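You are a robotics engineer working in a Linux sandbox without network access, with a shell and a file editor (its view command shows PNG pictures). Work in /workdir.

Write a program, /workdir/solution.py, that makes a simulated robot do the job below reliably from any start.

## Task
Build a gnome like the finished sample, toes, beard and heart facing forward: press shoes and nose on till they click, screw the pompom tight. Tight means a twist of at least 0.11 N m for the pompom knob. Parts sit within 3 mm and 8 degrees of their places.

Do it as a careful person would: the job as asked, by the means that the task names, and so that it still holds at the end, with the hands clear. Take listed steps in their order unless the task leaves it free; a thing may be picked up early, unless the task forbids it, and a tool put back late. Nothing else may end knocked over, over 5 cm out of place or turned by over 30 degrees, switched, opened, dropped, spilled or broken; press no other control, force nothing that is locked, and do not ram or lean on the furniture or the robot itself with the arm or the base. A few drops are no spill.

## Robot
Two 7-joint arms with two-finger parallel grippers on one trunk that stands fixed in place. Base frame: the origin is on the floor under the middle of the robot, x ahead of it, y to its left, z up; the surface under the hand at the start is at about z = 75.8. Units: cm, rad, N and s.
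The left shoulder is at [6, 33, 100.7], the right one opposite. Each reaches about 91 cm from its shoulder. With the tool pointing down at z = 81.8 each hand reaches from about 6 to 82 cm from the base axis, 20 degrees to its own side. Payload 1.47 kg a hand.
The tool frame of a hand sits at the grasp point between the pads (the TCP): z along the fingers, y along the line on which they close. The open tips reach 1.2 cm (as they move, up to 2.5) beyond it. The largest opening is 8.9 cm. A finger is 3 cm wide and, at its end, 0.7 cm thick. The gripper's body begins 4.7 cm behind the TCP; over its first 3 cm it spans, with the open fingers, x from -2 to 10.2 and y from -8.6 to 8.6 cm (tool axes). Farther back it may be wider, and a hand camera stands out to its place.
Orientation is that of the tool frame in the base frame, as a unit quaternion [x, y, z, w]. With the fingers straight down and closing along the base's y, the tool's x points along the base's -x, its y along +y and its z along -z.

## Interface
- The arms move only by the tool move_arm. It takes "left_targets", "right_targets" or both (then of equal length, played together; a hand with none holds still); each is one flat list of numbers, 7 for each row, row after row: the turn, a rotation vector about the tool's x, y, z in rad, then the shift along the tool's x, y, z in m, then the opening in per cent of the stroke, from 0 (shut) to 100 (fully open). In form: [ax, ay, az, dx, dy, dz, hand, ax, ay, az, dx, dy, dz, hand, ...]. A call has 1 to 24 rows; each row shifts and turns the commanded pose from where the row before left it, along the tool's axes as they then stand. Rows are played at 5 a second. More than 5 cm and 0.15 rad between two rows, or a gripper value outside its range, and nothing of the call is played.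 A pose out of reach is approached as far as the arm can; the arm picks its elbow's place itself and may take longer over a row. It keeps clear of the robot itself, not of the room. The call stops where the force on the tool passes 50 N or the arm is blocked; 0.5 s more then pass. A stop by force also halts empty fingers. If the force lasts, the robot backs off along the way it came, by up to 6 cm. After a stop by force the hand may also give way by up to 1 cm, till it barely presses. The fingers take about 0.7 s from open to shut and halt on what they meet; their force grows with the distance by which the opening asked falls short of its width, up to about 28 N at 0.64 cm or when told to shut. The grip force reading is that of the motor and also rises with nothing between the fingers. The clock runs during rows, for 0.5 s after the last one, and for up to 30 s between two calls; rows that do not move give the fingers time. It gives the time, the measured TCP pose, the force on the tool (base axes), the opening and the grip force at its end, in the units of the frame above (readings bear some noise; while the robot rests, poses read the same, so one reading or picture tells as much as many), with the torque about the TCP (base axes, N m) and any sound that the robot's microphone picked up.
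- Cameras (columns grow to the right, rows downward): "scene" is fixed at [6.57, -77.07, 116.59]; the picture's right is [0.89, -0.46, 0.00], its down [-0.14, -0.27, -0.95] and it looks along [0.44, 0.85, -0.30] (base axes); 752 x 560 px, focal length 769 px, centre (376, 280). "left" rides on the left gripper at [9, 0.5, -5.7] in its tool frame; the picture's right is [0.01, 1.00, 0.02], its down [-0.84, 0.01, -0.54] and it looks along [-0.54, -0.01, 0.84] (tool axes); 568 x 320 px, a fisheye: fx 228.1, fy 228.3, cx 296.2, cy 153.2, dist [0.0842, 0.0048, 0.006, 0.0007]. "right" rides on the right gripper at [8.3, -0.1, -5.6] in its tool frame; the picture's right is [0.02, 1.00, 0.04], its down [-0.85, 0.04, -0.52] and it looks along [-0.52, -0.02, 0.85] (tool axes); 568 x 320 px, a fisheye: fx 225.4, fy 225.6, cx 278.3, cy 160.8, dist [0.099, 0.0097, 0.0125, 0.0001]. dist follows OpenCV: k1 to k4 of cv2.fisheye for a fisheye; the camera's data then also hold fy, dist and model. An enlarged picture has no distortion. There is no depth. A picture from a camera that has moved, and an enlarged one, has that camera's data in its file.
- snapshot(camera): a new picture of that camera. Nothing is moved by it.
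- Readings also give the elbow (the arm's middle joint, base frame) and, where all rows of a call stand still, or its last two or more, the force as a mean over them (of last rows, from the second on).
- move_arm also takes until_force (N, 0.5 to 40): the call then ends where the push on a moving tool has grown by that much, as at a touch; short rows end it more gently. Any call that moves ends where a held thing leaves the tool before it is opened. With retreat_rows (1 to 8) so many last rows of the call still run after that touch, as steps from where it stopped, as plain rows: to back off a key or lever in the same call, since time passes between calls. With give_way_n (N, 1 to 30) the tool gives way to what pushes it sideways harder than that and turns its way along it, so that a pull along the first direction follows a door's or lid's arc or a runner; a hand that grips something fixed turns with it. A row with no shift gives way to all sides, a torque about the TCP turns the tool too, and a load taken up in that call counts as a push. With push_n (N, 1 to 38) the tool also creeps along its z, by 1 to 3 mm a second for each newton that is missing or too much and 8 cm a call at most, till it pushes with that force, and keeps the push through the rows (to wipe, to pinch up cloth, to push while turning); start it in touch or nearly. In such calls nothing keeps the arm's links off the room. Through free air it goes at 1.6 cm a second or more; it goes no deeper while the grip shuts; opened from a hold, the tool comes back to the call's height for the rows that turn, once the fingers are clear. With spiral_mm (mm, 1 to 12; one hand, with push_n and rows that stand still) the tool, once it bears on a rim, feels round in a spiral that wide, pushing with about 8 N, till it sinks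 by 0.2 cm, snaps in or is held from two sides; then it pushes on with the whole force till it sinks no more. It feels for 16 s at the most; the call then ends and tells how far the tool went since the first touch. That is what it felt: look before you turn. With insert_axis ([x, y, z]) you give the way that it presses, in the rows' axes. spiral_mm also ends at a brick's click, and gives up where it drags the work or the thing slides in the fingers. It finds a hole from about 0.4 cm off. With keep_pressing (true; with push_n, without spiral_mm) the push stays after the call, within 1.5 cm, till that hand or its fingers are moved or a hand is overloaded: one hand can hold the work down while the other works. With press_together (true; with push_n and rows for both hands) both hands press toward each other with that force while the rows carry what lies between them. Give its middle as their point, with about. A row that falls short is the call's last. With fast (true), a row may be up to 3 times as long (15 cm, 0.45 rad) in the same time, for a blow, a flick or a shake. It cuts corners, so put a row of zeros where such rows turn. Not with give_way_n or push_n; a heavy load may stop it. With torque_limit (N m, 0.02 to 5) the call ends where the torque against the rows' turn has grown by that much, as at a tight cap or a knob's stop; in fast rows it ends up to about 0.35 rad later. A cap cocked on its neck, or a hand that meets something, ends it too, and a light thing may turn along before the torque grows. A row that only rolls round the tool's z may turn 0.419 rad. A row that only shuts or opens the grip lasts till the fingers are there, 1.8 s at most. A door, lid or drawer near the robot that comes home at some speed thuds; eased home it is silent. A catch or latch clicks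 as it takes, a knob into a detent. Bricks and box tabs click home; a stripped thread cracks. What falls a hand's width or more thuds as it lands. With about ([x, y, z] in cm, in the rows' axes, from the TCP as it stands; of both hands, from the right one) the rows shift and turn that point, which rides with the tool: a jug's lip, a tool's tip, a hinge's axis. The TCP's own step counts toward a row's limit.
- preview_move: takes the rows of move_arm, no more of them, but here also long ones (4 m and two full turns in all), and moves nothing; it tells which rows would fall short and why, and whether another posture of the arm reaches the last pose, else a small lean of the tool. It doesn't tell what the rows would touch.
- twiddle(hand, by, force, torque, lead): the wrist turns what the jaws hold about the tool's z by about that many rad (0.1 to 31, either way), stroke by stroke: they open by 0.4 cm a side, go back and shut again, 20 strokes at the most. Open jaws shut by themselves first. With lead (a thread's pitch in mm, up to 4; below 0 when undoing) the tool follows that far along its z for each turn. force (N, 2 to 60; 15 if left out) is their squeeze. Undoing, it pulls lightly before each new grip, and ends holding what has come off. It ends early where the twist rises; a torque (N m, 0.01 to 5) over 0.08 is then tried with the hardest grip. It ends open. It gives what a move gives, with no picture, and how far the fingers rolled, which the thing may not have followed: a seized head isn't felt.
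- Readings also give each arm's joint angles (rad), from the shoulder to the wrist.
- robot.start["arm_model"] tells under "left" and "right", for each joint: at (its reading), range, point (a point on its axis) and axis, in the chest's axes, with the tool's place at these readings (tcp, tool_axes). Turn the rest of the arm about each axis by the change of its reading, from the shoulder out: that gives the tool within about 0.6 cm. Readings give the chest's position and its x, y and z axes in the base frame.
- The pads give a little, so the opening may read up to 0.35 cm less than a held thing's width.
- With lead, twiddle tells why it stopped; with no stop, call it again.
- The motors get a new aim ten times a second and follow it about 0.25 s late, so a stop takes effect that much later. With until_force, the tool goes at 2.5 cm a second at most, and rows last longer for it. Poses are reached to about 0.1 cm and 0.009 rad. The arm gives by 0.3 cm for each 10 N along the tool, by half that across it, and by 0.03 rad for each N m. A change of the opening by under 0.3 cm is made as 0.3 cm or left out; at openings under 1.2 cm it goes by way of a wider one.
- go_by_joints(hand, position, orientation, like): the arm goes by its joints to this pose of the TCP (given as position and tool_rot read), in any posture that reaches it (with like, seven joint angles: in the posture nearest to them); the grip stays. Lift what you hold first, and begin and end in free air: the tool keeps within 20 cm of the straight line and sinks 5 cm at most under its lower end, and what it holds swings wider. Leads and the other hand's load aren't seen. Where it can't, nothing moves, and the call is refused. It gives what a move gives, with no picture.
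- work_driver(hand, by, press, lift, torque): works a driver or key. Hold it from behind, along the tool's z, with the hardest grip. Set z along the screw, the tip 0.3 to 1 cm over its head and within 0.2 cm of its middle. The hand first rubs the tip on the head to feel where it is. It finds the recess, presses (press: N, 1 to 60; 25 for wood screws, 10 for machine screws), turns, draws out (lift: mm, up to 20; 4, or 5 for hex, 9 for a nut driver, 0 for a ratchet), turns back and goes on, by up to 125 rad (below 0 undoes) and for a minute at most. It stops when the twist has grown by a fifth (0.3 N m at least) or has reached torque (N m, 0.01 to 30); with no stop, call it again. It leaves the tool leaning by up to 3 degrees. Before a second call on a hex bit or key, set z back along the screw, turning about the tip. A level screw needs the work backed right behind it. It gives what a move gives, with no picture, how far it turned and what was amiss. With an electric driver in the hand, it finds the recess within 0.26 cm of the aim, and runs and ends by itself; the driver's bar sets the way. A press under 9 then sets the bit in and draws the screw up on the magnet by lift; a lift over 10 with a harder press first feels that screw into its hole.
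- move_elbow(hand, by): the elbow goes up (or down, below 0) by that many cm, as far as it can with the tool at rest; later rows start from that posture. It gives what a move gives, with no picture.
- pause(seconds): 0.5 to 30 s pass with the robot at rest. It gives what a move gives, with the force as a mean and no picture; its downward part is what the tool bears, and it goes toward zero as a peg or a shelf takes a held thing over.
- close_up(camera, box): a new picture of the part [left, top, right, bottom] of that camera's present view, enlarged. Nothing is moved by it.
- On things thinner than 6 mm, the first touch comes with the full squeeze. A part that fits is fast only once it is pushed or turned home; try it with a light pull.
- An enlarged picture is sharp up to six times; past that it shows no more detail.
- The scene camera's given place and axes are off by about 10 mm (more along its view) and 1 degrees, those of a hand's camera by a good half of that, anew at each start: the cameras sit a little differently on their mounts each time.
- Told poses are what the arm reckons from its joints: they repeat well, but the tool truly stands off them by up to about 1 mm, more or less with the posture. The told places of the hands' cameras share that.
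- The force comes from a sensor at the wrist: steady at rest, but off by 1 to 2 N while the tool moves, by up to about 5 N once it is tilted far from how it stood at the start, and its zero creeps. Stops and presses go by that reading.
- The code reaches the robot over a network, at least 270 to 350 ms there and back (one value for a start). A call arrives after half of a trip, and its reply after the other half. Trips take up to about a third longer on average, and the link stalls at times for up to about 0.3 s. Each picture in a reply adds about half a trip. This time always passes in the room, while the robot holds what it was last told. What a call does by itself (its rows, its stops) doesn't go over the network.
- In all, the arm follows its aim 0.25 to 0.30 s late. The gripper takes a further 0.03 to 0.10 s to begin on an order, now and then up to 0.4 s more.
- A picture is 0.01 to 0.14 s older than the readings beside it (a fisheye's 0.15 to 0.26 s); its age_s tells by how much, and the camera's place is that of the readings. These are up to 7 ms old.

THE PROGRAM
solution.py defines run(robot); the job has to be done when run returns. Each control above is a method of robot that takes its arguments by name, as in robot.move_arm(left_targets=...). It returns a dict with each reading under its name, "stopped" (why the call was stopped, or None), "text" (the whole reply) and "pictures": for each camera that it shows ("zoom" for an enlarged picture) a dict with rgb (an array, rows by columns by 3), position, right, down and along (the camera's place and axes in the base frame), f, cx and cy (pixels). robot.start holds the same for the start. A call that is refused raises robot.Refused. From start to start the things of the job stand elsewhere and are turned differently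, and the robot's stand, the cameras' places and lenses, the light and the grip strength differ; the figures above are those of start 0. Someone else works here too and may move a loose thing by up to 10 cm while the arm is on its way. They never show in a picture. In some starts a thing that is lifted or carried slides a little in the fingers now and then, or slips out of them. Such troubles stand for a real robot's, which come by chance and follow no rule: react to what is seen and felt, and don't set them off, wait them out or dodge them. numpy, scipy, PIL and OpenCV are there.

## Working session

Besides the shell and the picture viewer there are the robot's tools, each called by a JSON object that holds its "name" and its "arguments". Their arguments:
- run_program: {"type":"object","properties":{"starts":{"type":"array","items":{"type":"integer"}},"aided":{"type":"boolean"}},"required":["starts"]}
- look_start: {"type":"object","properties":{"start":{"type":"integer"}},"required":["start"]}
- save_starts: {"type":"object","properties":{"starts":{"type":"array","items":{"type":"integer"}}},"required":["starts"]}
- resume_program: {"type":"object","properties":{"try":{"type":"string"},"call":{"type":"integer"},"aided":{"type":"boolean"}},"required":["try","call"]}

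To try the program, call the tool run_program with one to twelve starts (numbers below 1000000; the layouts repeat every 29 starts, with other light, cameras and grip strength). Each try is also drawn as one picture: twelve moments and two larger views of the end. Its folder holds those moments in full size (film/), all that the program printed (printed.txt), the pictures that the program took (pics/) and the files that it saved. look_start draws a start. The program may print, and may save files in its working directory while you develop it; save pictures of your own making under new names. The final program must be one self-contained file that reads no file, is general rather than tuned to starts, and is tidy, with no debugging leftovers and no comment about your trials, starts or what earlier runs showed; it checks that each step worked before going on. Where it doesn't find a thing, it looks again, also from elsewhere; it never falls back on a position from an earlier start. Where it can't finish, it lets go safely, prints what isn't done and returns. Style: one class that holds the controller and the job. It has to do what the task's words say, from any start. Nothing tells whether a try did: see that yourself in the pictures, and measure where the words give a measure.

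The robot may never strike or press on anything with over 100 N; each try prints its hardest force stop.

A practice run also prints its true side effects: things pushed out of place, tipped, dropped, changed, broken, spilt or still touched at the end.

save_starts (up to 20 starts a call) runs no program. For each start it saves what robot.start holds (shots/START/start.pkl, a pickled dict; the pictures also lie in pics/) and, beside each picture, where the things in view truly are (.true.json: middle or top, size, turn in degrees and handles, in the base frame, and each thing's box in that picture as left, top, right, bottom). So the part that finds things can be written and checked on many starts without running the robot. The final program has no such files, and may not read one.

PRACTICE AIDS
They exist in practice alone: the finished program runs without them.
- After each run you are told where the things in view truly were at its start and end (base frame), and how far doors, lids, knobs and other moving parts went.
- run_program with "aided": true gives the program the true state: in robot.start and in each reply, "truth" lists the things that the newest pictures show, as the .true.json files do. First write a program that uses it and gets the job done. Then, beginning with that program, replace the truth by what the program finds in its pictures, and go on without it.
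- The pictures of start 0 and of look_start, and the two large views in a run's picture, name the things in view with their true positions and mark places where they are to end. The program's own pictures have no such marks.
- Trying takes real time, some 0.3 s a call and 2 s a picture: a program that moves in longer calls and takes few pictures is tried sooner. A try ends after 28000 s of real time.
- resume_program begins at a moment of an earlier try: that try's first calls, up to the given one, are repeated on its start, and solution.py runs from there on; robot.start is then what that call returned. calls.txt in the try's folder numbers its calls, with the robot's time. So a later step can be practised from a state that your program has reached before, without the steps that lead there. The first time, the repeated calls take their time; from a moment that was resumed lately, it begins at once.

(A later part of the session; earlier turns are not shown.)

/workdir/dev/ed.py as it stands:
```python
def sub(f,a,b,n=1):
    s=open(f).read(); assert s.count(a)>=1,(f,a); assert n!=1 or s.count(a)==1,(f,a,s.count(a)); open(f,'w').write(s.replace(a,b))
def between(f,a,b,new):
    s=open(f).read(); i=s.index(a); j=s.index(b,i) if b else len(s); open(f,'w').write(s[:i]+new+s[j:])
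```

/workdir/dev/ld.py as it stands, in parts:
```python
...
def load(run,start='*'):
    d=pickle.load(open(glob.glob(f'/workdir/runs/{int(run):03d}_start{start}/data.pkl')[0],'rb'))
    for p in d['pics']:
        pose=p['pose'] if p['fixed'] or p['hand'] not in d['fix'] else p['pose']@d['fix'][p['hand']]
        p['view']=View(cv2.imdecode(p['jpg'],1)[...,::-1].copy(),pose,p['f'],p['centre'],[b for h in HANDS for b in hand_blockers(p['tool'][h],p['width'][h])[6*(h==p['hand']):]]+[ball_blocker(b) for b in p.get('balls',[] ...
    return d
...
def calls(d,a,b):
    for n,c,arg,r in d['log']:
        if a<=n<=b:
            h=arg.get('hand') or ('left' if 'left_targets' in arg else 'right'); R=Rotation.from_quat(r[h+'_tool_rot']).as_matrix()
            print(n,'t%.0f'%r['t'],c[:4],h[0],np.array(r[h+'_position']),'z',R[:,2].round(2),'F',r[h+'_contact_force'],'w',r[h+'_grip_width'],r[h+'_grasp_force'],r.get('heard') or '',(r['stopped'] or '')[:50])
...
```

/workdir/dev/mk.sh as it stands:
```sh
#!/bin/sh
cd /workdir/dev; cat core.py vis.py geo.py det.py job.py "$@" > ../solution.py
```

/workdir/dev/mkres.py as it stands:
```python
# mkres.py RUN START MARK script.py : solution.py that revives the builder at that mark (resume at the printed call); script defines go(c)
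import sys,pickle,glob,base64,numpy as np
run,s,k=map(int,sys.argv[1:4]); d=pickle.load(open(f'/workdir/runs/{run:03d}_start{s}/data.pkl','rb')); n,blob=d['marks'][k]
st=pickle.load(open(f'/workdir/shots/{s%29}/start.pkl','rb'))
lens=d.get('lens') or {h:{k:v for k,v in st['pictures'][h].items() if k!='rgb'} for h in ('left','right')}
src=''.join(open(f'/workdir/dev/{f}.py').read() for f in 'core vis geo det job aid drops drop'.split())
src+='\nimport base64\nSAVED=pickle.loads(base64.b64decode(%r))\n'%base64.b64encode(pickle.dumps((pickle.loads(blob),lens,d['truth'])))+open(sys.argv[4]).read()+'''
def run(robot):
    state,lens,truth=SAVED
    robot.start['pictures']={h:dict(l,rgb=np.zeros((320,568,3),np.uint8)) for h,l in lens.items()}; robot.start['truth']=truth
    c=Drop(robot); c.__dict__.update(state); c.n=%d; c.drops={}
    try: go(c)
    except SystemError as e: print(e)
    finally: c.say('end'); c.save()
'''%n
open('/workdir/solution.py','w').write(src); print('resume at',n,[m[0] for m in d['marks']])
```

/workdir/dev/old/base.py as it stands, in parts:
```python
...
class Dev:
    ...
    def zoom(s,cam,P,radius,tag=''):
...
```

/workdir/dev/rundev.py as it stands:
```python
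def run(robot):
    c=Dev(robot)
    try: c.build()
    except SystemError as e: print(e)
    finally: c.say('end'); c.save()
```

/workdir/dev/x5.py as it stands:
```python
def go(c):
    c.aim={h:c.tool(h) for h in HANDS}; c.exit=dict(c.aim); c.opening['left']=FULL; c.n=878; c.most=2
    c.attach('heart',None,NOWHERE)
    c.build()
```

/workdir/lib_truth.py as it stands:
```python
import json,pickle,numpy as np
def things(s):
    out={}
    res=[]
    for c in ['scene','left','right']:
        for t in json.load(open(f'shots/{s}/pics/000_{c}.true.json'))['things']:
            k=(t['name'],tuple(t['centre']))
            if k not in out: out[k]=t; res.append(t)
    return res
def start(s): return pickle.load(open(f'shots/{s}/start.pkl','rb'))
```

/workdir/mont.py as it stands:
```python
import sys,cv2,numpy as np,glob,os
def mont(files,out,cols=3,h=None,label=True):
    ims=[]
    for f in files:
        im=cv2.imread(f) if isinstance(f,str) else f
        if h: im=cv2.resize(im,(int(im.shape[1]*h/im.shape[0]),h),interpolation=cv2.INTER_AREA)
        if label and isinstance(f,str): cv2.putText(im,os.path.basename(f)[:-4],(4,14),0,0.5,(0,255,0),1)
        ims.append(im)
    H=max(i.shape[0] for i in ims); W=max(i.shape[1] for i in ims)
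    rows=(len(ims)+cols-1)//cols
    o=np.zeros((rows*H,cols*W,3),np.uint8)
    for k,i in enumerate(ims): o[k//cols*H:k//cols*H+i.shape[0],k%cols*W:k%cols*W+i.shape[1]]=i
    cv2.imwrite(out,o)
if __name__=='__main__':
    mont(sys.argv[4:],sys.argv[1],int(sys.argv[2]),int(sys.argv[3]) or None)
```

{"name": "resume_program", "arguments": {"try": "043_start434", "call": 878, "aided": true}}

```text
start 434: the program ran to its end; ended at 1316 s after 5 calls; force stops 0; side effects: gnome heart on the floor; picture: runs/050_start434/film.png
truly, at the start (base frame, cm): log slice base middle [56.6, 6.3, 86.1], turned -64.0 degrees; gnome body middle [54.1, -12.8, 78.6], turned 137.0 degrees; gnome beard middle [53.8, 33.5, 81.3], turned -77.0 degrees; gnome hat middle [42.4, 10.5, 79.8], turned 37.0 degrees; heart pick middle [53.8, 19.4, 75.9], turned -57.0 degrees; gnome shoe middle [37.4, 27.9, 76.4], turned 97.0 degrees; gnome shoe middle [60.2, -6.0, 76.4], turned 92.0 degrees; gnome nose middle [42.0, 18.4, 76.4], turned -150.0 degrees; pompom knob middle [48.3, -16.2, 76.7], turned -161.0 degrees; drying stand middle [54.4, 31.1, 79.4], turned -77.0 degrees; sample sign middle [36.2, 44.1, 77.3], turned -44.0 degrees; finished sample gnome middle [47.9, 47.6, 86.9], turned -64.0 degrees; small wooden heart middle [68.3, 14.4, 76.2], turned 31.0 degrees; pliers middle [63.6, 37.7, 76.4], turned 121.0 degrees; hot glue stick middle [71.6, 21.1, 76.2], turned 108.0 degrees; hot glue stick middle [71.4, 26.9, 76.2], turned 128.0 degrees
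truly, at the end (base frame, cm): log slice base middle [56.5, 6.2, 86.1], turned -64.0 degrees; gnome body middle [56.5, 6.2, 80.8], turned 79.0 degrees; gnome beard middle [56.0, 6.0, 83.3], turned -65.0 degrees; gnome hat middle [42.4, 10.5, 79.8], turned 37.0 degrees; heart pick middle [-33.6, 68.7, -0.1], turned 16.0 degrees; gnome shoe middle [52.7, 2.2, 78.6], turned -64.0 degrees; gnome shoe middle [51.0, 5.8, 78.6], turned -64.0 degrees; gnome nose middle [52.9, 4.5, 85.6], turned -65.0 degrees; pompom knob middle [48.3, -16.2, 76.7], turned -161.0 degrees; drying stand middle [54.5, 30.9, 79.4], turned -77.0 degrees; finished sample gnome middle [47.9, 47.6, 86.9], turned -64.0 degrees; pliers middle [63.6, 37.7, 76.4], turned 121.0 degrees; sample sign middle [36.2, 44.1, 77.3], turned -44.0 degrees; hot glue stick middle [71.4, 26.9, 76.2], turned 128.0 degrees; hot glue stick middle [71.6, 21.1, 76.2], turned 108.0 degrees; small wooden heart middle [68.3, 14.4, 76.2], turned 31.0 degrees
on the floor
```

```bash
cd /workdir/dev; sed -i 's/c.n=878/c.n=885/' x5.py; python mkres.py 43 434 7 x5.py
```

```text
resume at 860 [102, 168, 239, 514, 577, 697, 766, 860]
```

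{"name": "resume_program", "arguments": {"try": "043_start434", "call": 885, "aided": true}}

```text
start 434: the program ran to its end; ended at 1333 s after 7 calls; force stops 0; side effects: gnome heart on the floor; picture: runs/051_start434/film.png
truly, at the start (base frame, cm): log slice base middle [56.6, 6.3, 86.1], turned -64.0 degrees; gnome body middle [54.1, -12.8, 78.6], turned 137.0 degrees; gnome beard middle [53.8, 33.5, 81.3], turned -77.0 degrees; gnome hat middle [42.4, 10.5, 79.8], turned 37.0 degrees; heart pick middle [53.8, 19.4, 75.9], turned -57.0 degrees; gnome shoe middle [37.4, 27.9, 76.4], turned 97.0 degrees; gnome shoe middle [60.2, -6.0, 76.4], turned 92.0 degrees; gnome nose middle [42.0, 18.4, 76.4], turned -150.0 degrees; pompom knob middle [48.3, -16.2, 76.7], turned -161.0 degrees; drying stand middle [54.4, 31.1, 79.4], turned -77.0 degrees; sample sign middle [36.2, 44.1, 77.3], turned -44.0 degrees; finished sample gnome middle [47.9, 47.6, 86.9], turned -64.0 degrees; small wooden heart middle [68.3, 14.4, 76.2], turned 31.0 degrees; pliers middle [63.6, 37.7, 76.4], turned 121.0 degrees; hot glue stick middle [71.6, 21.1, 76.2], turned 108.0 degrees; hot glue stick middle [71.4, 26.9, 76.2], turned 128.0 degrees
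truly, at the end (base frame, cm): log slice base middle [56.5, 6.2, 86.1], turned -64.0 degrees; gnome body middle [56.5, 6.2, 80.8], turned 79.0 degrees; gnome beard middle [56.0, 6.0, 83.3], turned -65.0 degrees; gnome hat middle [42.4, 10.5, 79.8], turned 37.0 degrees; heart pick middle [15.6, 80.5, -0.1], turned 44.0 degrees; gnome shoe middle [52.7, 2.2, 78.6], turned -64.0 degrees; gnome shoe middle [51.0, 5.8, 78.6], turned -64.0 degrees; gnome nose middle [52.9, 4.5, 85.6], turned -65.0 degrees; pompom knob middle [48.3, -16.2, 76.7], turned -161.0 degrees; drying stand middle [54.5, 30.9, 79.4], turned -77.0 degrees; finished sample gnome middle [47.9, 47.6, 86.9], turned -64.0 degrees; pliers middle [63.6, 37.7, 76.4], turned 121.0 degrees; sample sign middle [36.2, 44.1, 77.3], turned -44.0 degrees; hot glue stick middle [71.4, 26.9, 76.2], turned 128.0 degrees; hot glue stick middle [71.6, 21.1, 76.2], turned 108.0 degrees; small wooden heart middle [68.3, 14.4, 76.2], turned 31.0 degrees
on the floor
```

```bash
cd /workdir; ls runs/050_start434/film runs/050_start434/pics | head -30; python - <<'EOF'
import cv2,glob
from mont import mont
F=sorted(glob.glob('runs/050_start434/film/*.png'))
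mont([cv2.imread(f) for f in F[:6]],'pics/a.png',3,420)
EOF
```

```text
runs/050_start434/film:
00_1300s.png
01_1300s.png
02_1300s.png
03_1300s.png
04_1300s.png
05_1300s.png
06_1316s.png
07_1316s.png
08_1316s.png
09_1316s.png
10_1316s.png
11_1316s.png

runs/050_start434/pics:
947_zoom.json
947_zoom.png
```

View /workdir/pics/a.png

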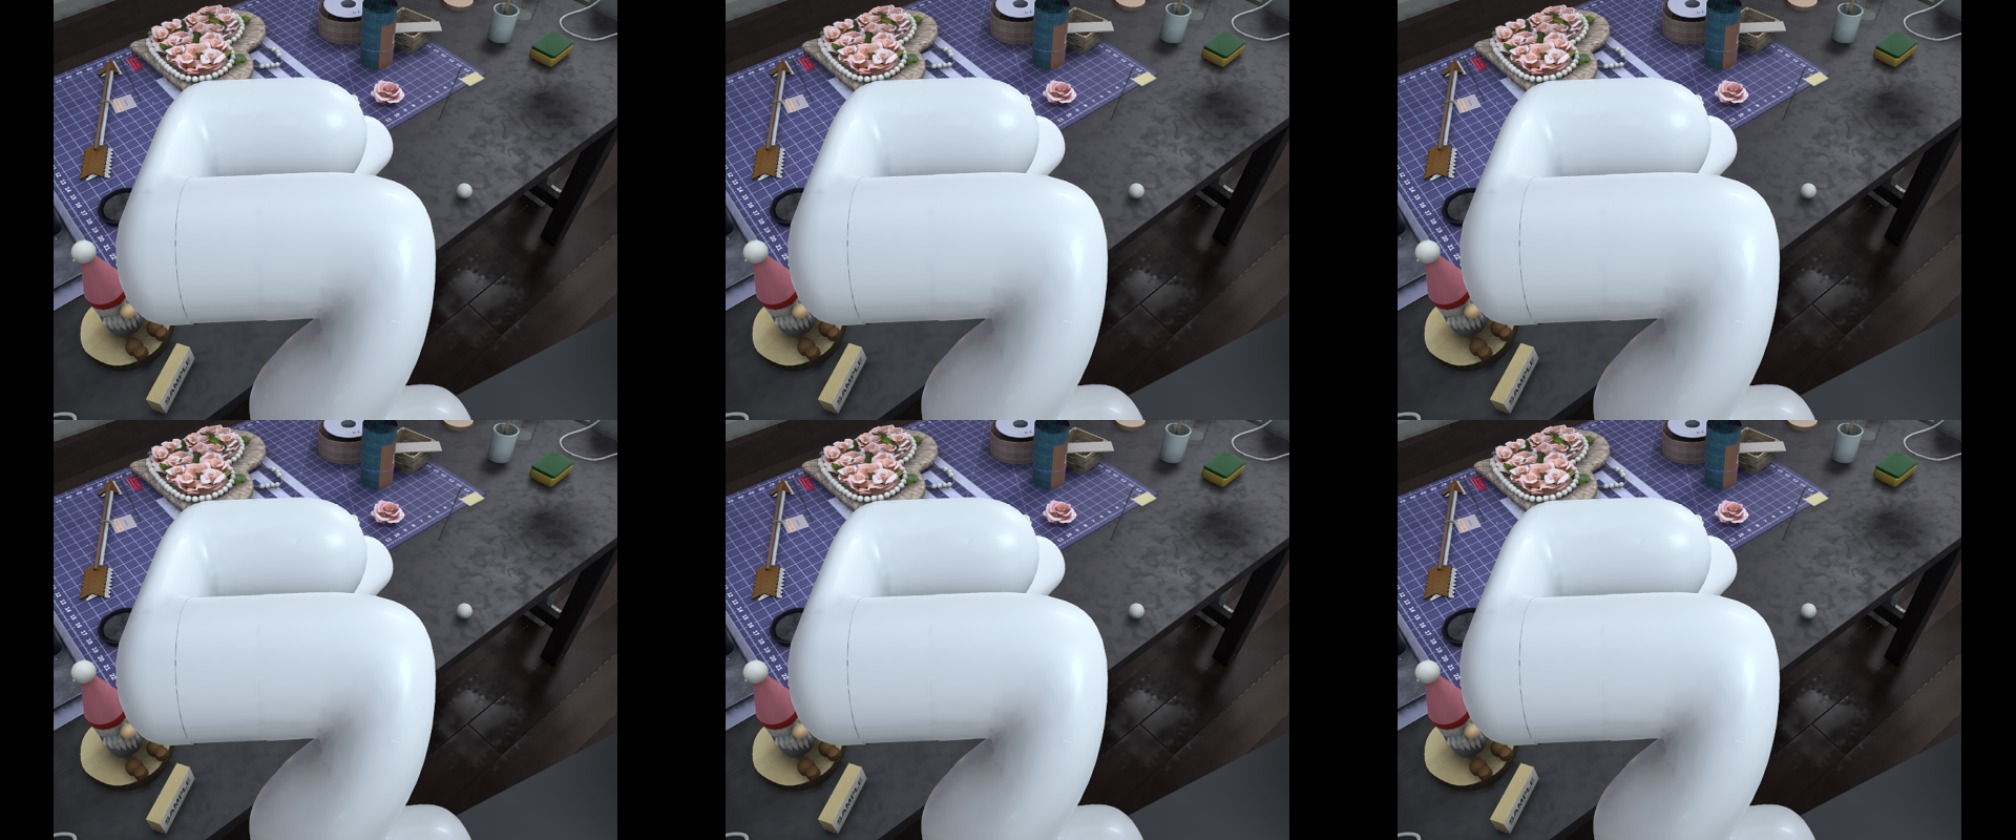

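```bash
cd /workdir; sed -n '858,892p' runs/043_start434/calls.txt | cut -c1-140; grep -c refused runs/043_start434/log.txt; cd dev; python - <<'EOF'
exec(open('ld.py').read())
for r in (49,50,51): print(r); d=load(r,434); calls(d,0,d['log'][0][0]+6)
EOF
```

```text
858 1264.4 s go_by_joints
859 1266.2 s go_by_joints
860 1267.7 s go_by_joints
861 1278.8 s move_arm
862 1280.5 s go_by_joints
863 1283.1 s go_by_joints
864 1285.4 s move_arm
865 1285.8 s close_up
866 1287.6 s move_arm
867 1287.9 s close_up
868 1289.3 s move_arm
869 1290.5 s move_arm
870 1293.9 s move_arm
871 1295.0 s move_arm
872 1296.3 s move_arm
873 1296.6 s close_up
874 1300.5 s move_arm
875 1304.0 s go_by_joints
876 1305.8 s go_by_joints
877 1307.6 s go_by_joints
878 1309.2 s move_arm
879 1311.2 s go_by_joints
880 1313.1 s go_by_joints
881 1314.1 s move_arm
882 1314.4 s close_up
883 1316.7 s go_by_joints
884 1318.7 s go_by_joints
885 1320.8 s go_by_joints
886 1322.9 s go_by_joints
887 1324.9 s go_by_joints
888 1326.0 s move_arm
889 1326.3 s close_up
890 1328.7 s go_by_joints
891 1329.7 s move_arm
892 1330.0 s close_up
0
49
876 t1306 move l [ 55.06   8.12 105.57] z [ 0.85  0.23 -0.48] F [-0.3, -0.4, 1.3] w 0.59 27.2  
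877 t1308 go_b l [ 47.07  40.38 110.15] z [ 0.24  0.59 -0.77] F [0.1, -0.3, 1.2] w 0.59 27.4  
878 t1309 go_b l [ 30.02  44.04 111.4 ] z [-0. -0. -1.] F [0.5, -0.5, 0.8] w 0.59 27.0  
879 t1311 move r [ 30.03 -44.03 114.39] z [ 0. -0. -1.] F [0.0, 1.4, 0.0] w 8.88 0.0  
880 t1312 go_b r [ 29.98 -44.   111.36] z [ 0. -0. -1.] F [0.0, 1.4, -0.1] w 8.88 0.1  
881 t1314 move l [ 30.01  44.04 111.39] z [-0. -0. -1.] F [0.1, -0.4, 0.8] w 8.88 0.0 thud 
882 t1315 go_b l [ 40.78  39.68 111.66] z [-0.02  0.01 -1.  ] F [0.4, -0.4, 1.4] w 8.88 0.1  
50
879 t1311 move l [ 29.97  44.   111.37] z [ 0.  0. -1.] F [0.1, -0.4, 1.2] w 8.88 0.1  
880 t1312 go_b l [ 40.73  39.58 111.58] z [-0.02  0.01 -1.  ] F [0.0, -0.2, 1.2] w 8.88 0.0  
881 t1314 go_b l [ 50.61  30.43 109.07] z [-0.02  0.03 -1.  ] F [-0.1, -0.4, 1.5] w 8.88 0.0  
882 t1315 move l [ 50.58  30.47 109.09] z [-0.02  0.02 -1.  ] F [0.1, -0.4, 1.2] w 8.88 0.2  
51
886 t1323 go_b l [ 41.55  37.02 112.05] z [ 0.02  0.06 -1.  ] F [0.6, -0.2, 1.5] w 8.88 0.1  
887 t1325 go_b l [ 29.99  44.05 111.34] z [-0.  0. -1.] F [0.4, -0.4, 1.2] w 8.88 0.1  
888 t1326 move l [ 30.04  44.03 111.34] z [-0.  0. -1.] F [0.4, -0.8, 1.2] w 8.88 0.0  
889 t1328 go_b l [ 40.77  39.62 111.63] z [-0.02  0.01 -1.  ] F [-0.2, -0.2, 1.4] w 8.88 0.2  
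890 t1330 go_b l [ 50.49  30.51 109.09] z [-0.02  0.02 -1.  ] F [-0.3, 0.0, 1.4] w 8.88 0.1  
891 t1332 move l [ 50.59  30.49 109.1 ] z [-0.02  0.02 -1.  ] F [0.1, -0.5, 1.3] w 8.88 0.1  
```

```bash
cd /workdir/dev; export OMP_NUM_THREADS=1; (timeout 400 python -u mock.py 8 2>&1 | tail -3) & (REDO=1 timeout 400 python -u mock.py 12 2>&1 | tail -3); wait; python final.py; python t_unused.py; wc -l ../solution.py; cp ../solution.py old/final_b.py
```

```text
8 sho:r2.5>4.4 t-14'' P-14 sho:r0.7>1.2 t21 P21 bod:r0.0>0.2 bea:l0.3>1.1 nos:r0.0>0.0 t-0 P-0 [>-0.1]B bea:l0.1>0.2' [ hea:r1.1'>2.4] hea:r0.2>1.8' hat:r0.5>1.1 pom:r0.5>0.5 steady 469 calls 34s
12 sho:l0.2>1.4 t14'''' P14 sho:r0.4>1.2 t21'' P21 bod:r0.0>0.1 bea:r0.3>0.8 nos:l0.0>0.0 t-0 P0 [>-0.3]B bea:l0.0>0.1' hea:r0.2>1.0' hat:r0.0>1.0 pom:l0.0>0.0 steady REDO <not done: beard> hea:r0.9' <not done: beard> 469 calls 50s
2049 lines
121 """Lets go of the base and the pompom, turns the wrist back and centres the hand on the rod, clear of the hat."""
unused ['GnomeBuilder', '__init__', 'build']
nodoc ['unit', 'turn', 'turn_of', 'shifted', 'yawed', 'yaw_of', 'cross', 'moved', 'turned', 'disc', 'block', 'cheapest', 'misses', 'placed', '__init__', 'tool', 'joints', 'width', 'force', 'missing', 'others', 'pieces', 'seat', 'on_stand', 'grip', 'clear']
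undefined set()
2048 ../solution.py
```

```bash
cd /workdir/dev; python - <<'EOF'
from ed import *
sub('job.py','turns the wrist back and centres the hand on the rod, clear of the hat.','turns the wrist back and centres it on the rod, clear of the hat.')
EOF
python final.py; cp ../solution.py old/final_b.py
```

```text
2049 lines
```

{"name": "run_program", "arguments": {"starts": [500,501,502,503,504,505,506,507,508,509]}}

```text
start 500: the program ran to its end; ended at 1788 s after 1146 calls; force stops 0; side effects: none; picture: runs/052_start500/film.png
truly, at the start (base frame, cm): log slice base middle [51.3, 3.9, 87.3], turned -94.0 degrees; gnome body middle [43.0, -15.7, 79.9], turned 105.0 degrees; gnome beard middle [48.0, 25.9, 82.6], turned -108.0 degrees; gnome hat middle [56.8, -22.9, 81.0], turned 172.0 degrees; heart pick middle [36.7, 19.5, 77.2], turned 169.0 degrees; gnome shoe middle [50.9, -12.1, 77.7], turned -64.0 degrees; gnome shoe middle [34.7, 30.4, 77.7], turned 25.0 degrees; gnome nose middle [56.8, -11.1, 77.6], turned 85.0 degrees; pompom knob middle [39.2, 0.1, 78.0], turned -48.0 degrees; finished sample gnome middle [46.8, 45.2, 88.1], turned -67.0 degrees; sample sign middle [31.9, 44.7, 78.6], turned -60.0 degrees; drying stand middle [47.3, 23.5, 80.7], turned -108.0 degrees; pliers middle [62.1, 31.8, 77.7], turned 135.0 degrees; hot glue stick middle [67.6, 22.7, 77.5], turned 109.0 degrees; heat tool switch middle [37.9, 70.6, 82.1], slid to 0.0 (shut 0.0, open 1.3); round pin dish middle [71.6, 38.9, 77.7], turned 109.0 degrees
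truly, at the end (base frame, cm): log slice base middle [51.2, 3.5, 87.3], turned -92.0 degrees; gnome body middle [51.3, 3.7, 82.1], turned 43.0 degrees; gnome beard middle [50.8, 3.6, 84.6], turned -92.0 degrees; gnome hat middle [51.3, 3.6, 92.4], turned -100.0 degrees; heart pick middle [50.3, -2.2, 83.2], turned 92.0 degrees; gnome shoe middle [46.1, 1.8, 79.9], turned -93.0 degrees; gnome shoe middle [46.2, 5.8, 79.9], turned -92.0 degrees; gnome nose middle [47.3, 3.8, 86.9], turned -92.0 degrees; pompom knob middle [51.4, 3.6, 98.2], turned -95.0 degrees; sample sign middle [31.9, 44.7, 78.6], turned -60.0 degrees; finished sample gnome middle [46.8, 45.2, 88.1], turned -67.0 degrees; heat tool switch middle [37.9, 70.6, 82.1], slid to 0.0 (shut 0.0, open 1.3); craft heat tool middle [39.2, 67.9, 79.3], turned -65.0 degrees; drying stand middle [47.3, 23.4, 80.7], turned -108.0 degrees
truly, parts that move: heat tool switch slides from 0 (shut) to 13 (open) mm: 0 at the start, 0 to 0 on the way, 0 at the end
shoe2: missed the shoe
the gnome is built

start 501: the program ran to its end; ended at 1949 s after 1225 calls; force stops 0; side effects: none; picture: runs/052_start501/film.png
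truly, at the start (base frame, cm): log slice base middle [64.4, -4.9, 85.8], turned -117.0 degrees; gnome body middle [59.0, -25.6, 78.4], turned 103.0 degrees; gnome beard middle [72.7, 15.4, 81.0], turned -109.0 degrees; gnome hat middle [50.5, -30.7, 79.5], turned 90.0 degrees; heart pick middle [60.6, 14.6, 75.7], turned -176.0 degrees; gnome shoe middle [53.4, -23.2, 76.1], turned -55.0 degrees; gnome shoe middle [52.4, -10.4, 76.1], turned 14.0 degrees; gnome nose middle [56.3, -39.9, 76.1], turned 59.0 degrees; pompom knob middle [57.6, -16.5, 76.5], turned -40.0 degrees; sample sign middle [64.2, 26.6, 77.1], turned -78.0 degrees; drying stand middle [72.3, 12.9, 79.2], turned -101.0 degrees; finished sample gnome middle [75.9, 32.9, 86.6], turned -104.0 degrees
truly, at the end (base frame, cm): log slice base middle [64.3, -4.9, 85.8], turned -119.0 degrees; gnome body middle [64.4, -4.9, 80.6], turned 147.0 degrees; gnome beard middle [63.9, -4.6, 83.0], turned -119.0 degrees; gnome hat middle [64.4, -4.9, 90.9], turned 165.0 degrees; heart pick middle [60.7, -9.2, 81.7], turned 61.0 degrees; gnome shoe middle [60.8, -0.6, 78.3], turned -119.0 degrees; gnome shoe middle [58.9, -4.1, 78.3], turned -119.0 degrees; gnome nose middle [60.8, -3.0, 85.4], turned -119.0 degrees; pompom knob middle [64.4, -4.8, 96.6], turned -72.0 degrees
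truly, parts that move: heat tool switch slides from 0 (shut) to 13 (open) mm: 0 at the start, 0 to 0 on the way, 0 at the end
body: missed the body
the gnome is built

start 502: the program ran to its end; ended at 1696 s after 1075 calls; force stops 0; side effects: none; picture: runs/052_start502/film.png
truly, at the start (base frame, cm): log slice base middle [57.8, -3.1, 86.2], turned -72.0 degrees; gnome body middle [69.9, -42.3, 78.7], turned -124.0 degrees; gnome beard middle [53.6, 17.4, 81.4], turned -59.0 degrees; gnome hat middle [58.1, -26.3, 79.9], turned 136.0 degrees; heart pick middle [44.4, 11.1, 76.0], turned 154.0 degrees; gnome shoe middle [51.6, -25.1, 76.5], turned -88.0 degrees; gnome shoe middle [47.0, 5.2, 76.5], turned 7.0 degrees; gnome nose middle [43.3, -6.8, 76.5], turned -177.0 degrees; pompom knob middle [57.5, -16.3, 76.8], turned 110.0 degrees; finished sample gnome middle [49.0, 29.6, 87.0], turned -60.0 degrees; sample sign middle [36.6, 28.2, 77.4], turned -53.0 degrees; drying stand middle [54.8, 15.2, 79.5], turned -62.0 degrees; pliers middle [65.3, 19.5, 76.5], turned 111.0 degrees; heat tool switch middle [48.7, 52.8, 81.0], slid to -0.0 (shut 0.0, open 1.3); craft heat tool middle [50.8, 50.6, 78.1], turned -47.0 degrees; round pin dish middle [73.9, 28.6, 76.6], turned 129.0 degrees
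truly, at the end (base frame, cm): log slice base middle [57.8, -3.3, 86.2], turned -70.0 degrees; gnome body middle [57.8, -3.1, 80.9], turned 60.0 degrees; gnome beard middle [57.4, -3.4, 83.4], turned -70.0 degrees; gnome hat middle [57.9, -3.2, 91.2], turned 80.0 degrees; heart pick middle [59.1, -8.7, 82.0], turned 111.0 degrees; gnome shoe middle [52.3, -3.0, 78.7], turned -70.0 degrees; gnome shoe middle [53.7, -6.8, 78.7], turned -70.0 degrees; gnome nose middle [54.1, -4.6, 85.7], turned 110.0 degrees; pompom knob middle [57.9, -3.1, 97.0], turned 90.0 degrees; heat tool switch middle [48.7, 52.8, 81.0], slid to -0.0 (shut 0.0, open 1.3); sample sign middle [36.6, 28.2, 77.4], turned -53.0 degrees; finished sample gnome middle [49.0, 29.6, 87.0], turned -60.0 degrees; craft heat tool middle [50.8, 50.6, 78.1], turned -47.0 degrees
truly, parts that move: heat tool switch slides from 0 (shut) to 13 (open) mm: -0 at the start, -0 to -0 on the way, -0 at the end
the gnome is built

start 503: the program ran to its end; ended at 2151 s after 1358 calls; force stops 0; side effects: none; picture: runs/052_start503/film.png
truly, at the start (base frame, cm): log slice base middle [67.7, 6.3, 87.3], turned 12.0 degrees; gnome body middle [63.5, -25.7, 79.9], turned -126.0 degrees; gnome beard middle [66.7, 24.2, 82.6], turned -102.0 degrees; gnome hat middle [68.7, -14.2, 81.0], turned -21.0 degrees; heart pick middle [53.3, -7.5, 77.2], turned 66.0 degrees; gnome shoe middle [57.0, -13.4, 77.7], turned -33.0 degrees; gnome shoe middle [77.1, -11.9, 77.7], turned 30.0 degrees; gnome nose middle [54.4, 26.1, 77.6], turned -81.0 degrees; pompom knob middle [71.9, -19.4, 78.0], turned 141.0 degrees; sample sign middle [49.1, 38.0, 78.6], turned -83.0 degrees; drying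 stand middle [66.9, 21.7, 80.7], turned -89.0 degrees; finished sample gnome middle [59.6, 43.9, 88.1], turned -67.0 degrees
truly, at the end (base frame, cm): log slice base middle [65.4, 6.1, 87.3], turned 13.0 degrees; gnome body middle [65.3, 6.1, 82.1], turned -159.0 degrees; gnome beard middle [65.3, 5.6, 84.6], turned 11.0 degrees; gnome hat middle [65.2, 6.2, 92.4], turned -53.0 degrees; heart pick middle [70.9, 6.2, 83.2], turned 16.0 degrees; gnome shoe middle [64.5, 0.6, 79.9], turned 13.0 degrees; gnome shoe middle [68.4, 1.5, 79.9], turned 13.0 degrees; gnome nose middle [66.0, 2.2, 86.9], turned -169.0 degrees; pompom knob middle [65.3, 6.2, 98.2], turned 164.0 degrees; sample sign middle [49.1, 38.0, 78.6], turned -83.0 degrees; finished sample gnome middle [59.6, 43.9, 88.1], turned -67.0 degrees
truly, parts that move: heat tool switch slides from 0 (shut) to 13 (open) mm: -0 at the start, -0 to -0 on the way, -0 at the end
shoe1: the right arm falls short
the gnome is built

start 504: the program ran to its end; ended at 1758 s after 1129 calls; force stops 0; side effects: none; picture: runs/052_start504/film.png
truly, at the start (base frame, cm): log slice base middle [67.9, -11.4, 87.6], turned 180.0 degrees; gnome body middle [48.7, -33.6, 80.2], turned -94.0 degrees; gnome beard middle [77.2, 8.5, 82.8], turned -107.0 degrees; gnome hat middle [58.3, -47.0, 81.3], turned 121.0 degrees; heart pick middle [58.7, 9.9, 77.5], turned 177.0 degrees; gnome shoe middle [55.8, -12.1, 77.9], turned -155.0 degrees; gnome shoe middle [56.6, -2.9, 77.9], turned 35.0 degrees; gnome nose middle [58.9, -21.7, 77.9], turned -80.0 degrees; pompom knob middle [64.3, 4.8, 78.3], turned -64.0 degrees; sample sign middle [64.5, 30.3, 78.9], turned -109.0 degrees
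truly, at the end (base frame, cm): log slice base middle [67.8, -11.5, 87.6], turned 179.0 degrees; gnome body middle [67.8, -11.6, 82.4], turned 73.0 degrees; gnome beard middle [67.8, -11.1, 84.8], turned 179.0 degrees; gnome hat middle [67.8, -11.6, 92.7], turned 152.0 degrees; heart pick middle [62.4, -10.4, 83.5], turned 177.0 degrees; gnome shoe middle [69.9, -6.5, 80.1], turned 178.0 degrees; gnome shoe middle [65.9, -6.4, 80.1], turned 179.0 degrees; gnome nose middle [67.8, -7.6, 87.2], turned -1.0 degrees; pompom knob middle [67.9, -11.7, 98.5], turned -94.0 degrees
truly, parts that move: heat tool switch slides from 0 (shut) to 13 (open) mm: 0 at the start, 0 to 0 on the way, 0 at the end
the gnome is built

start 505: the program ran to its end; ended at 1782 s after 1138 calls; force stops 0; side effects: none; picture: runs/052_start505/film.png
truly, at the start (base frame, cm): log slice base middle [56.0, -4.2, 86.2], turned 98.0 degrees; gnome body middle [54.3, -33.4, 78.8], turned 150.0 degrees; gnome beard middle [52.1, 18.4, 81.4], turned -64.0 degrees; gnome hat middle [64.8, -39.0, 79.9], turned -8.0 degrees; heart pick middle [43.7, 14.9, 76.1], turned -5.0 degrees; gnome shoe middle [40.9, 0.7, 76.6], turned 13.0 degrees; gnome shoe middle [58.7, -18.2, 76.6], turned -95.0 degrees; gnome nose middle [37.8, 11.1, 76.5], turned -102.0 degrees; pompom knob middle [52.8, -15.6, 76.9], turned -30.0 degrees; sample sign middle [37.1, 27.8, 77.5], turned -58.0 degrees; finished sample gnome middle [47.3, 32.5, 87.0], turned -74.0 degrees; drying stand middle [53.3, 16.2, 79.6], turned -64.0 degrees; pliers middle [63.4, 22.0, 76.6], turned 103.0 degrees; loose rose head middle [73.2, -22.8, 77.7], turned -70.0 degrees
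truly, at the end (base frame, cm): log slice base middle [55.4, -1.1, 86.2], turned 100.0 degrees; gnome body middle [55.3, -1.2, 81.0], turned -155.0 degrees; gnome beard middle [55.9, -1.1, 83.4], turned 99.0 degrees; gnome hat middle [55.3, -1.2, 91.3], turned 101.0 degrees; heart pick middle [55.4, 4.7, 82.1], turned 101.0 degrees; gnome shoe middle [60.7, -2.3, 78.8], turned 100.0 degrees; gnome shoe middle [60.1, 1.6, 78.8], turned 99.0 degrees; gnome nose middle [59.3, -0.6, 85.8], turned -81.0 degrees; pompom knob middle [55.2, -1.2, 97.1], turned -37.0 degrees; finished sample gnome middle [47.3, 32.5, 87.0], turned -74.0 degrees; heat tool switch middle [46.6, 59.3, 81.0], slid to 0.0 (shut 0.0, open 1.3); sample sign middle [37.1, 27.8, 77.5], turned -58.0 degrees; craft heat tool middle [45.1, 56.8, 78.2], turned -120.0 degrees
truly, parts that move: heat tool switch slides from 0 (shut) to 13 (open) mm: 0 at the start, 0 to 0 on the way, 0 at the end
pompom: the pompom is not on the rod
the gnome is built

start 506: the program ran to its end; ended at 1707 s after 1060 calls; force stops 0; side effects: none; picture: runs/052_start506/film.png
truly, at the start (base frame, cm): log slice base middle [60.2, 0.6, 86.1], turned -94.0 degrees; gnome body middle [71.1, 4.5, 78.7], turned -88.0 degrees; gnome beard middle [69.6, 24.3, 81.4], turned -98.0 degrees; gnome hat middle [67.8, -25.8, 79.8], turned 91.0 degrees; heart pick middle [62.8, -17.9, 76.0], turned 89.0 degrees; gnome shoe middle [73.7, -4.3, 76.5], turned 110.0 degrees; gnome shoe middle [53.0, -23.1, 76.5], turned -133.0 degrees; gnome nose middle [55.7, 17.5, 76.4], turned 167.0 degrees; pompom knob middle [59.1, -23.0, 76.8], turned -79.0 degrees; drying stand middle [69.4, 21.8, 79.5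], turned -98.0 degrees; sample sign middle [58.4, 39.9, 77.4], turned -91.0 degrees; finished sample gnome middle [71.7, 38.7, 86.9], turned -81.0 degrees
truly, at the end (base frame, cm): log slice base middle [60.4, 0.7, 86.1], turned -86.0 degrees; gnome body middle [60.6, 0.8, 80.9], turned -53.0 degrees; gnome beard middle [60.0, 0.8, 83.4], turned -87.0 degrees; gnome hat middle [60.5, 0.8, 91.2], turned -161.0 degrees; heart pick middle [59.9, -4.9, 82.0], turned 93.0 degrees; gnome shoe middle [55.2, 2.4, 78.7], turned -86.0 degrees; gnome shoe middle [55.4, -1.6, 78.7], turned -87.0 degrees; gnome nose middle [56.5, 0.6, 85.7], turned -87.0 degrees; pompom knob middle [60.5, 0.8, 97.0], turned -94.0 degrees; sample sign middle [58.4, 39.9, 77.4], turned -91.0 degrees
truly, parts that move: heat tool switch slides from 0 (shut) to 13 (open) mm: -0 at the start, -0 to -0 on the way, -0 at the end
the gnome is built

start 507: the program ran to its end; ended at 2211 s after 1485 calls; force stops 0; side effects: none; picture: runs/052_start507/film.png
truly, at the start (base frame, cm): log slice base middle [46.1, -14.2, 86.6], turned -106.0 degrees; gnome body middle [36.4, -42.4, 79.1], turned -87.0 degrees; gnome beard middle [55.4, 9.1, 81.8], turned -77.0 degrees; gnome hat middle [43.9, -26.9, 80.3], turned 168.0 degrees; heart pick middle [46.0, 1.3, 76.4], turned 43.0 degrees; gnome shoe middle [37.6, -6.2, 76.9], turned 137.0 degrees; gnome shoe middle [45.1, 13.2, 76.9], turned -95.0 degrees; gnome nose middle [35.0, -11.5, 76.9], turned 7.0 degrees; pompom knob middle [37.7, -23.9, 77.2], turned -153.0 degrees; sample sign middle [44.5, 24.9, 77.8], turned -70.0 degrees; loose rose head middle [57.6, -39.4, 78.0], turned 54.0 degrees; loose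 rose head middle [65.3, -30.6, 78.0], turned -122.0 degrees; small wooden heart middle [67.5, -14.9, 76.7], turned 44.0 degrees; finished sample gnome middle [57.0, 25.4, 87.4], turned -115.0 degrees; hot glue stick middle [68.6, -9.3, 76.7], turned 83.0 degrees; drying stand middle [56.0, 6.7, 79.9], turned -77.0 degrees
truly, at the end (base frame, cm): log slice base middle [46.4, -14.3, 86.6], turned -102.0 degrees; gnome body middle [46.5, -14.1, 81.3], turned -130.0 degrees; gnome beard middle [46.0, -14.0, 83.8], turned -101.0 degrees; gnome hat middle [46.6, -14.1, 91.6], turned 148.0 degrees; heart pick middle [44.4, -19.4, 82.4], turned -102.0 degrees; gnome shoe middle [41.8, -11.1, 79.1], turned -105.0 degrees; gnome shoe middle [41.0, -15.0, 79.1], turned -102.0 degrees; gnome nose middle [42.5, -13.4, 86.1], turned -101.0 degrees; pompom knob middle [46.5, -14.2, 97.4], turned 149.0 degrees; sample sign middle [44.5, 24.9, 77.8], turned -70.0 degrees; spare floral wire middle [47.6, -58.9, 76.1]; loose rose head middle [57.6, -39.4, 78.0], turned 54.0 degrees; finished sample gnome middle [57.0, 25.4, 87.4], turned -115.0 degrees
truly, parts that move: heat tool switch slides from 0 (shut) to 13 (open) mm: -0 at the start, -0 to -0 on the way, -0 at the end
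heart: the heart slipped out
heart: something is in the right hand's way
heart: the heart does not go on
the gnome is built

start 508: the program ran to its end; ended at 2378 s after 1366 calls; force stops 0; side effects: none; picture: runs/052_start508/film.png
truly, at the start (base frame, cm): log slice base middle [57.3, -0.9, 87.3], turned 124.0 degrees; gnome body middle [61.4, -23.1, 79.9], turned 34.0 degrees; gnome beard middle [59.0, 19.2, 82.5], turned -73.0 degrees; gnome hat middle [51.7, -24.3, 81.0], turned 176.0 degrees; heart pick middle [46.0, -4.6, 77.2], turned -5.0 degrees; gnome shoe middle [45.0, 20.8, 77.6], turned -23.0 degrees; gnome shoe middle [60.0, -15.8, 77.6], turned 149.0 degrees; gnome nose middle [46.1, 4.5, 77.6], turned 159.0 degrees; pompom knob middle [50.7, 14.6, 77.9], turned 35.0 degrees; finished sample gnome middle [52.1, 34.8, 88.1], turned -69.0 degrees; sample sign middle [40.6, 31.7, 78.6], turned -76.0 degrees; drying stand middle [59.8, 16.8, 80.7], turned -73.0 degrees; pliers middle [69.5, 29.0, 77.6], turned 114.0 degrees; hot glue stick middle [75.7, 17.8, 77.4], turned 91.0 degrees
truly, at the end (base frame, cm): log slice base middle [57.3, -0.9, 87.3], turned 125.0 degrees; gnome body middle [57.2, -1.1, 82.1], turned 82.0 degrees; gnome beard middle [57.7, -0.8, 84.5], turned 124.0 degrees; gnome hat middle [57.2, -1.0, 92.4], turned 122.0 degrees; heart pick middle [55.1, 4.2, 83.1], turned 122.0 degrees; gnome shoe middle [62.7, 0.3, 79.8], turned 122.0 degrees; gnome shoe middle [60.4, 3.6, 79.8], turned 125.0 degrees; gnome nose middle [60.6, 1.2, 86.9], turned -56.0 degrees; pompom knob middle [57.2, -1.0, 98.1], turned -6.0 degrees; sample sign middle [40.6, 31.7, 78.6], turned -76.0 degrees; finished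 sample gnome middle [52.1, 34.8, 88.1], turned -69.0 degrees; heat tool switch middle [49.5, 59.7, 82.1], slid to 0.0 (shut 0.0, open 1.3); craft heat tool middle [49.1, 56.8, 79.3], turned -98.0 degrees
truly, parts that move: heat tool switch slides from 0 (shut) to 13 (open) mm: 0 at the start, 0 to 0 on the way, 0 at the end
body: the body is not where it was
body: the body is not where it was
body: the body is not where it was
not done: body

start 509: the program ran to its end; ended at 1647 s after 1033 calls; force stops 0; side effects: none; picture: runs/052_start509/film.png
truly, at the start (base frame, cm): log slice base middle [47.9, 3.0, 87.1], turned -105.0 degrees; gnome body middle [52.4, -15.5, 79.6], turned 115.0 degrees; gnome beard middle [42.6, 27.4, 82.3], turned -94.0 degrees; gnome hat middle [36.5, -26.2, 80.7], turned -51.0 degrees; heart pick middle [31.4, 6.9, 76.9], turned -124.0 degrees; gnome shoe middle [30.2, 22.0, 77.4], turned -71.0 degrees; gnome shoe middle [35.1, 27.9, 77.4], turned 10.0 degrees; gnome nose middle [39.1, -16.1, 77.3], turned 12.0 degrees; pompom knob middle [51.7, -28.3, 77.7], turned -86.0 degrees; drying stand middle [42.6, 24.9, 80.4], turned -94.0 degrees; sample sign middle [37.0, 38.3, 78.3], turned -46.0 degrees; finished sample gnome middle [46.7, 46.0, 87.8], turned -80.0 degrees; small wooden heart middle [59.4, 8.6, 77.2], turned 88.0 degrees; pliers middle [63.8, 34.0, 77.4], turned 116.0 degrees; hot glue stick middle [67.1, 19.4, 77.2], turned 115.0 degrees; loose rose head middle [62.5, -16.1, 78.5], turned 80.0 degrees
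truly, at the end (base frame, cm): log slice base middle [47.8, 2.9, 87.1], turned -102.0 degrees; gnome body middle [48.1, 3.0, 81.8], turned -15.0 degrees; gnome beard middle [47.4, 3.2, 84.3], turned -102.0 degrees; gnome hat middle [48.0, 3.1, 92.1], turned 28.0 degrees; heart pick middle [45.9, -2.5, 82.9], turned -101.0 degrees; gnome shoe middle [43.3, 6.0, 79.6], turned -103.0 degrees; gnome shoe middle [42.4, 2.1, 79.6], turned -101.0 degrees; gnome nose middle [44.0, 3.9, 86.6], turned 78.0 degrees; pompom knob middle [48.0, 3.0, 97.9], turned -58.0 degrees; finished sample gnome middle [46.7, 46.0, 87.8], turned -80.0 degrees; sample sign middle [37.0, 38.3, 78.3], turned -46.0 degrees; drying stand middle [42.6, 24.9, 80.4], turned -94.0 degrees; spare floral wire middle [54.7, -39.0, 76.5]
truly, parts that move: heat tool switch slides from 0 (shut) to 13 (open) mm: 0 at the start, 0 to 0 on the way, 0 at the end
the gnome is built
```

```bash
cd /workdir
ls runs/052_start508 runs/052_start508/film; ls runs/052_start508/pics | wc -l; ls runs/052_start508/pics | tail -4; cat runs/052_start508/pics/$(ls runs/052_start508/pics | grep json | tail -1); python - <<'EOF'
import cv2,glob,re
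from mont import mont
ims=[]
for s in range(500,510):
    F=sorted(glob.glob(f'runs/052_start{s}/pics/*zoom.png'),key=lambda f:int(re.findall(r'(\d+)_zoom',f)[0]))
    im=cv2.imread(F[-1]); cv2.putText(im,str(s),(5,30),0,1,(0,255,0),2); ims.append(im)
mont(ims,'pics/a.png',5,380)
EOF
```

```text
runs/052_start508:
calls.txt
film
film.png
pics
printed.txt
solution.py

runs/052_start508/film:
00_0s.png
01_50s.png
02_100s.png
03_232s.png
04_361s.png
05_561s.png
06_768s.png
07_947s.png
08_1167s.png
09_1595s.png
10_1962s.png
11_2378s.png
420
981_zoom.json
981_zoom.png
990_zoom.json
990_zoom.png
{"position": [47.41, -7.75, 80.71], "right": [-0.6058, 0.7934, -0.06], "down": [0.0449, 0.1093, 0.993], "along": [0.7944, 0.5989, -0.1018], "f": 558.7, "cx": 318.0, "cy": 120.5, "age_s": 0.207}
```

View /workdir/pics/a.png

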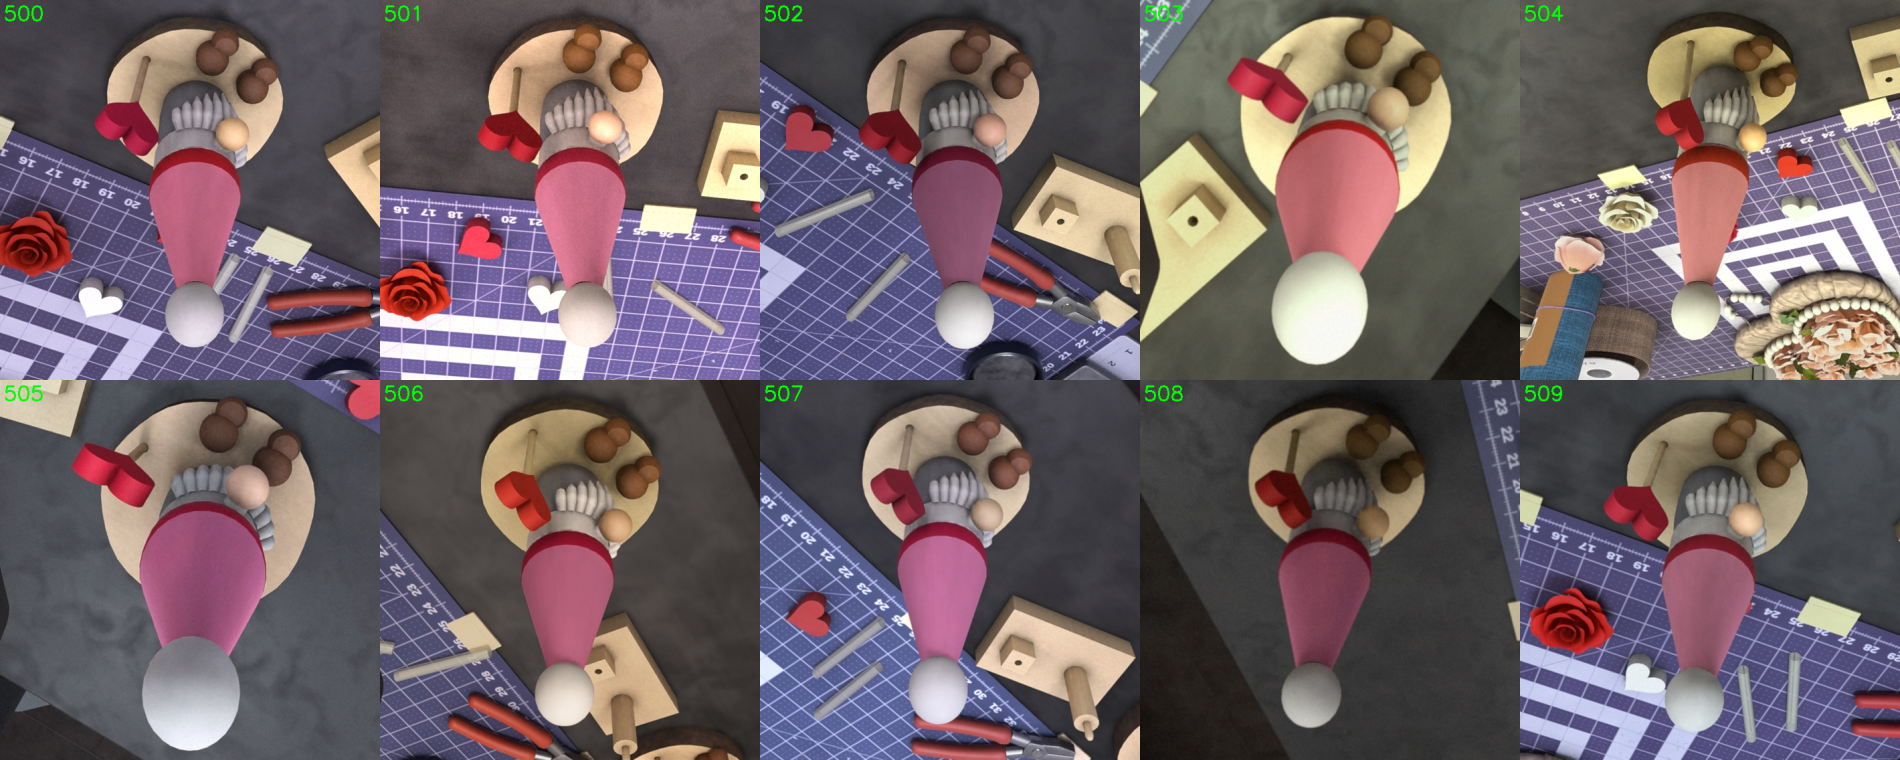

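```bash
cd /workdir/dev; ./mk.sh aid.py rundev.py
```

```text
(no output)
```

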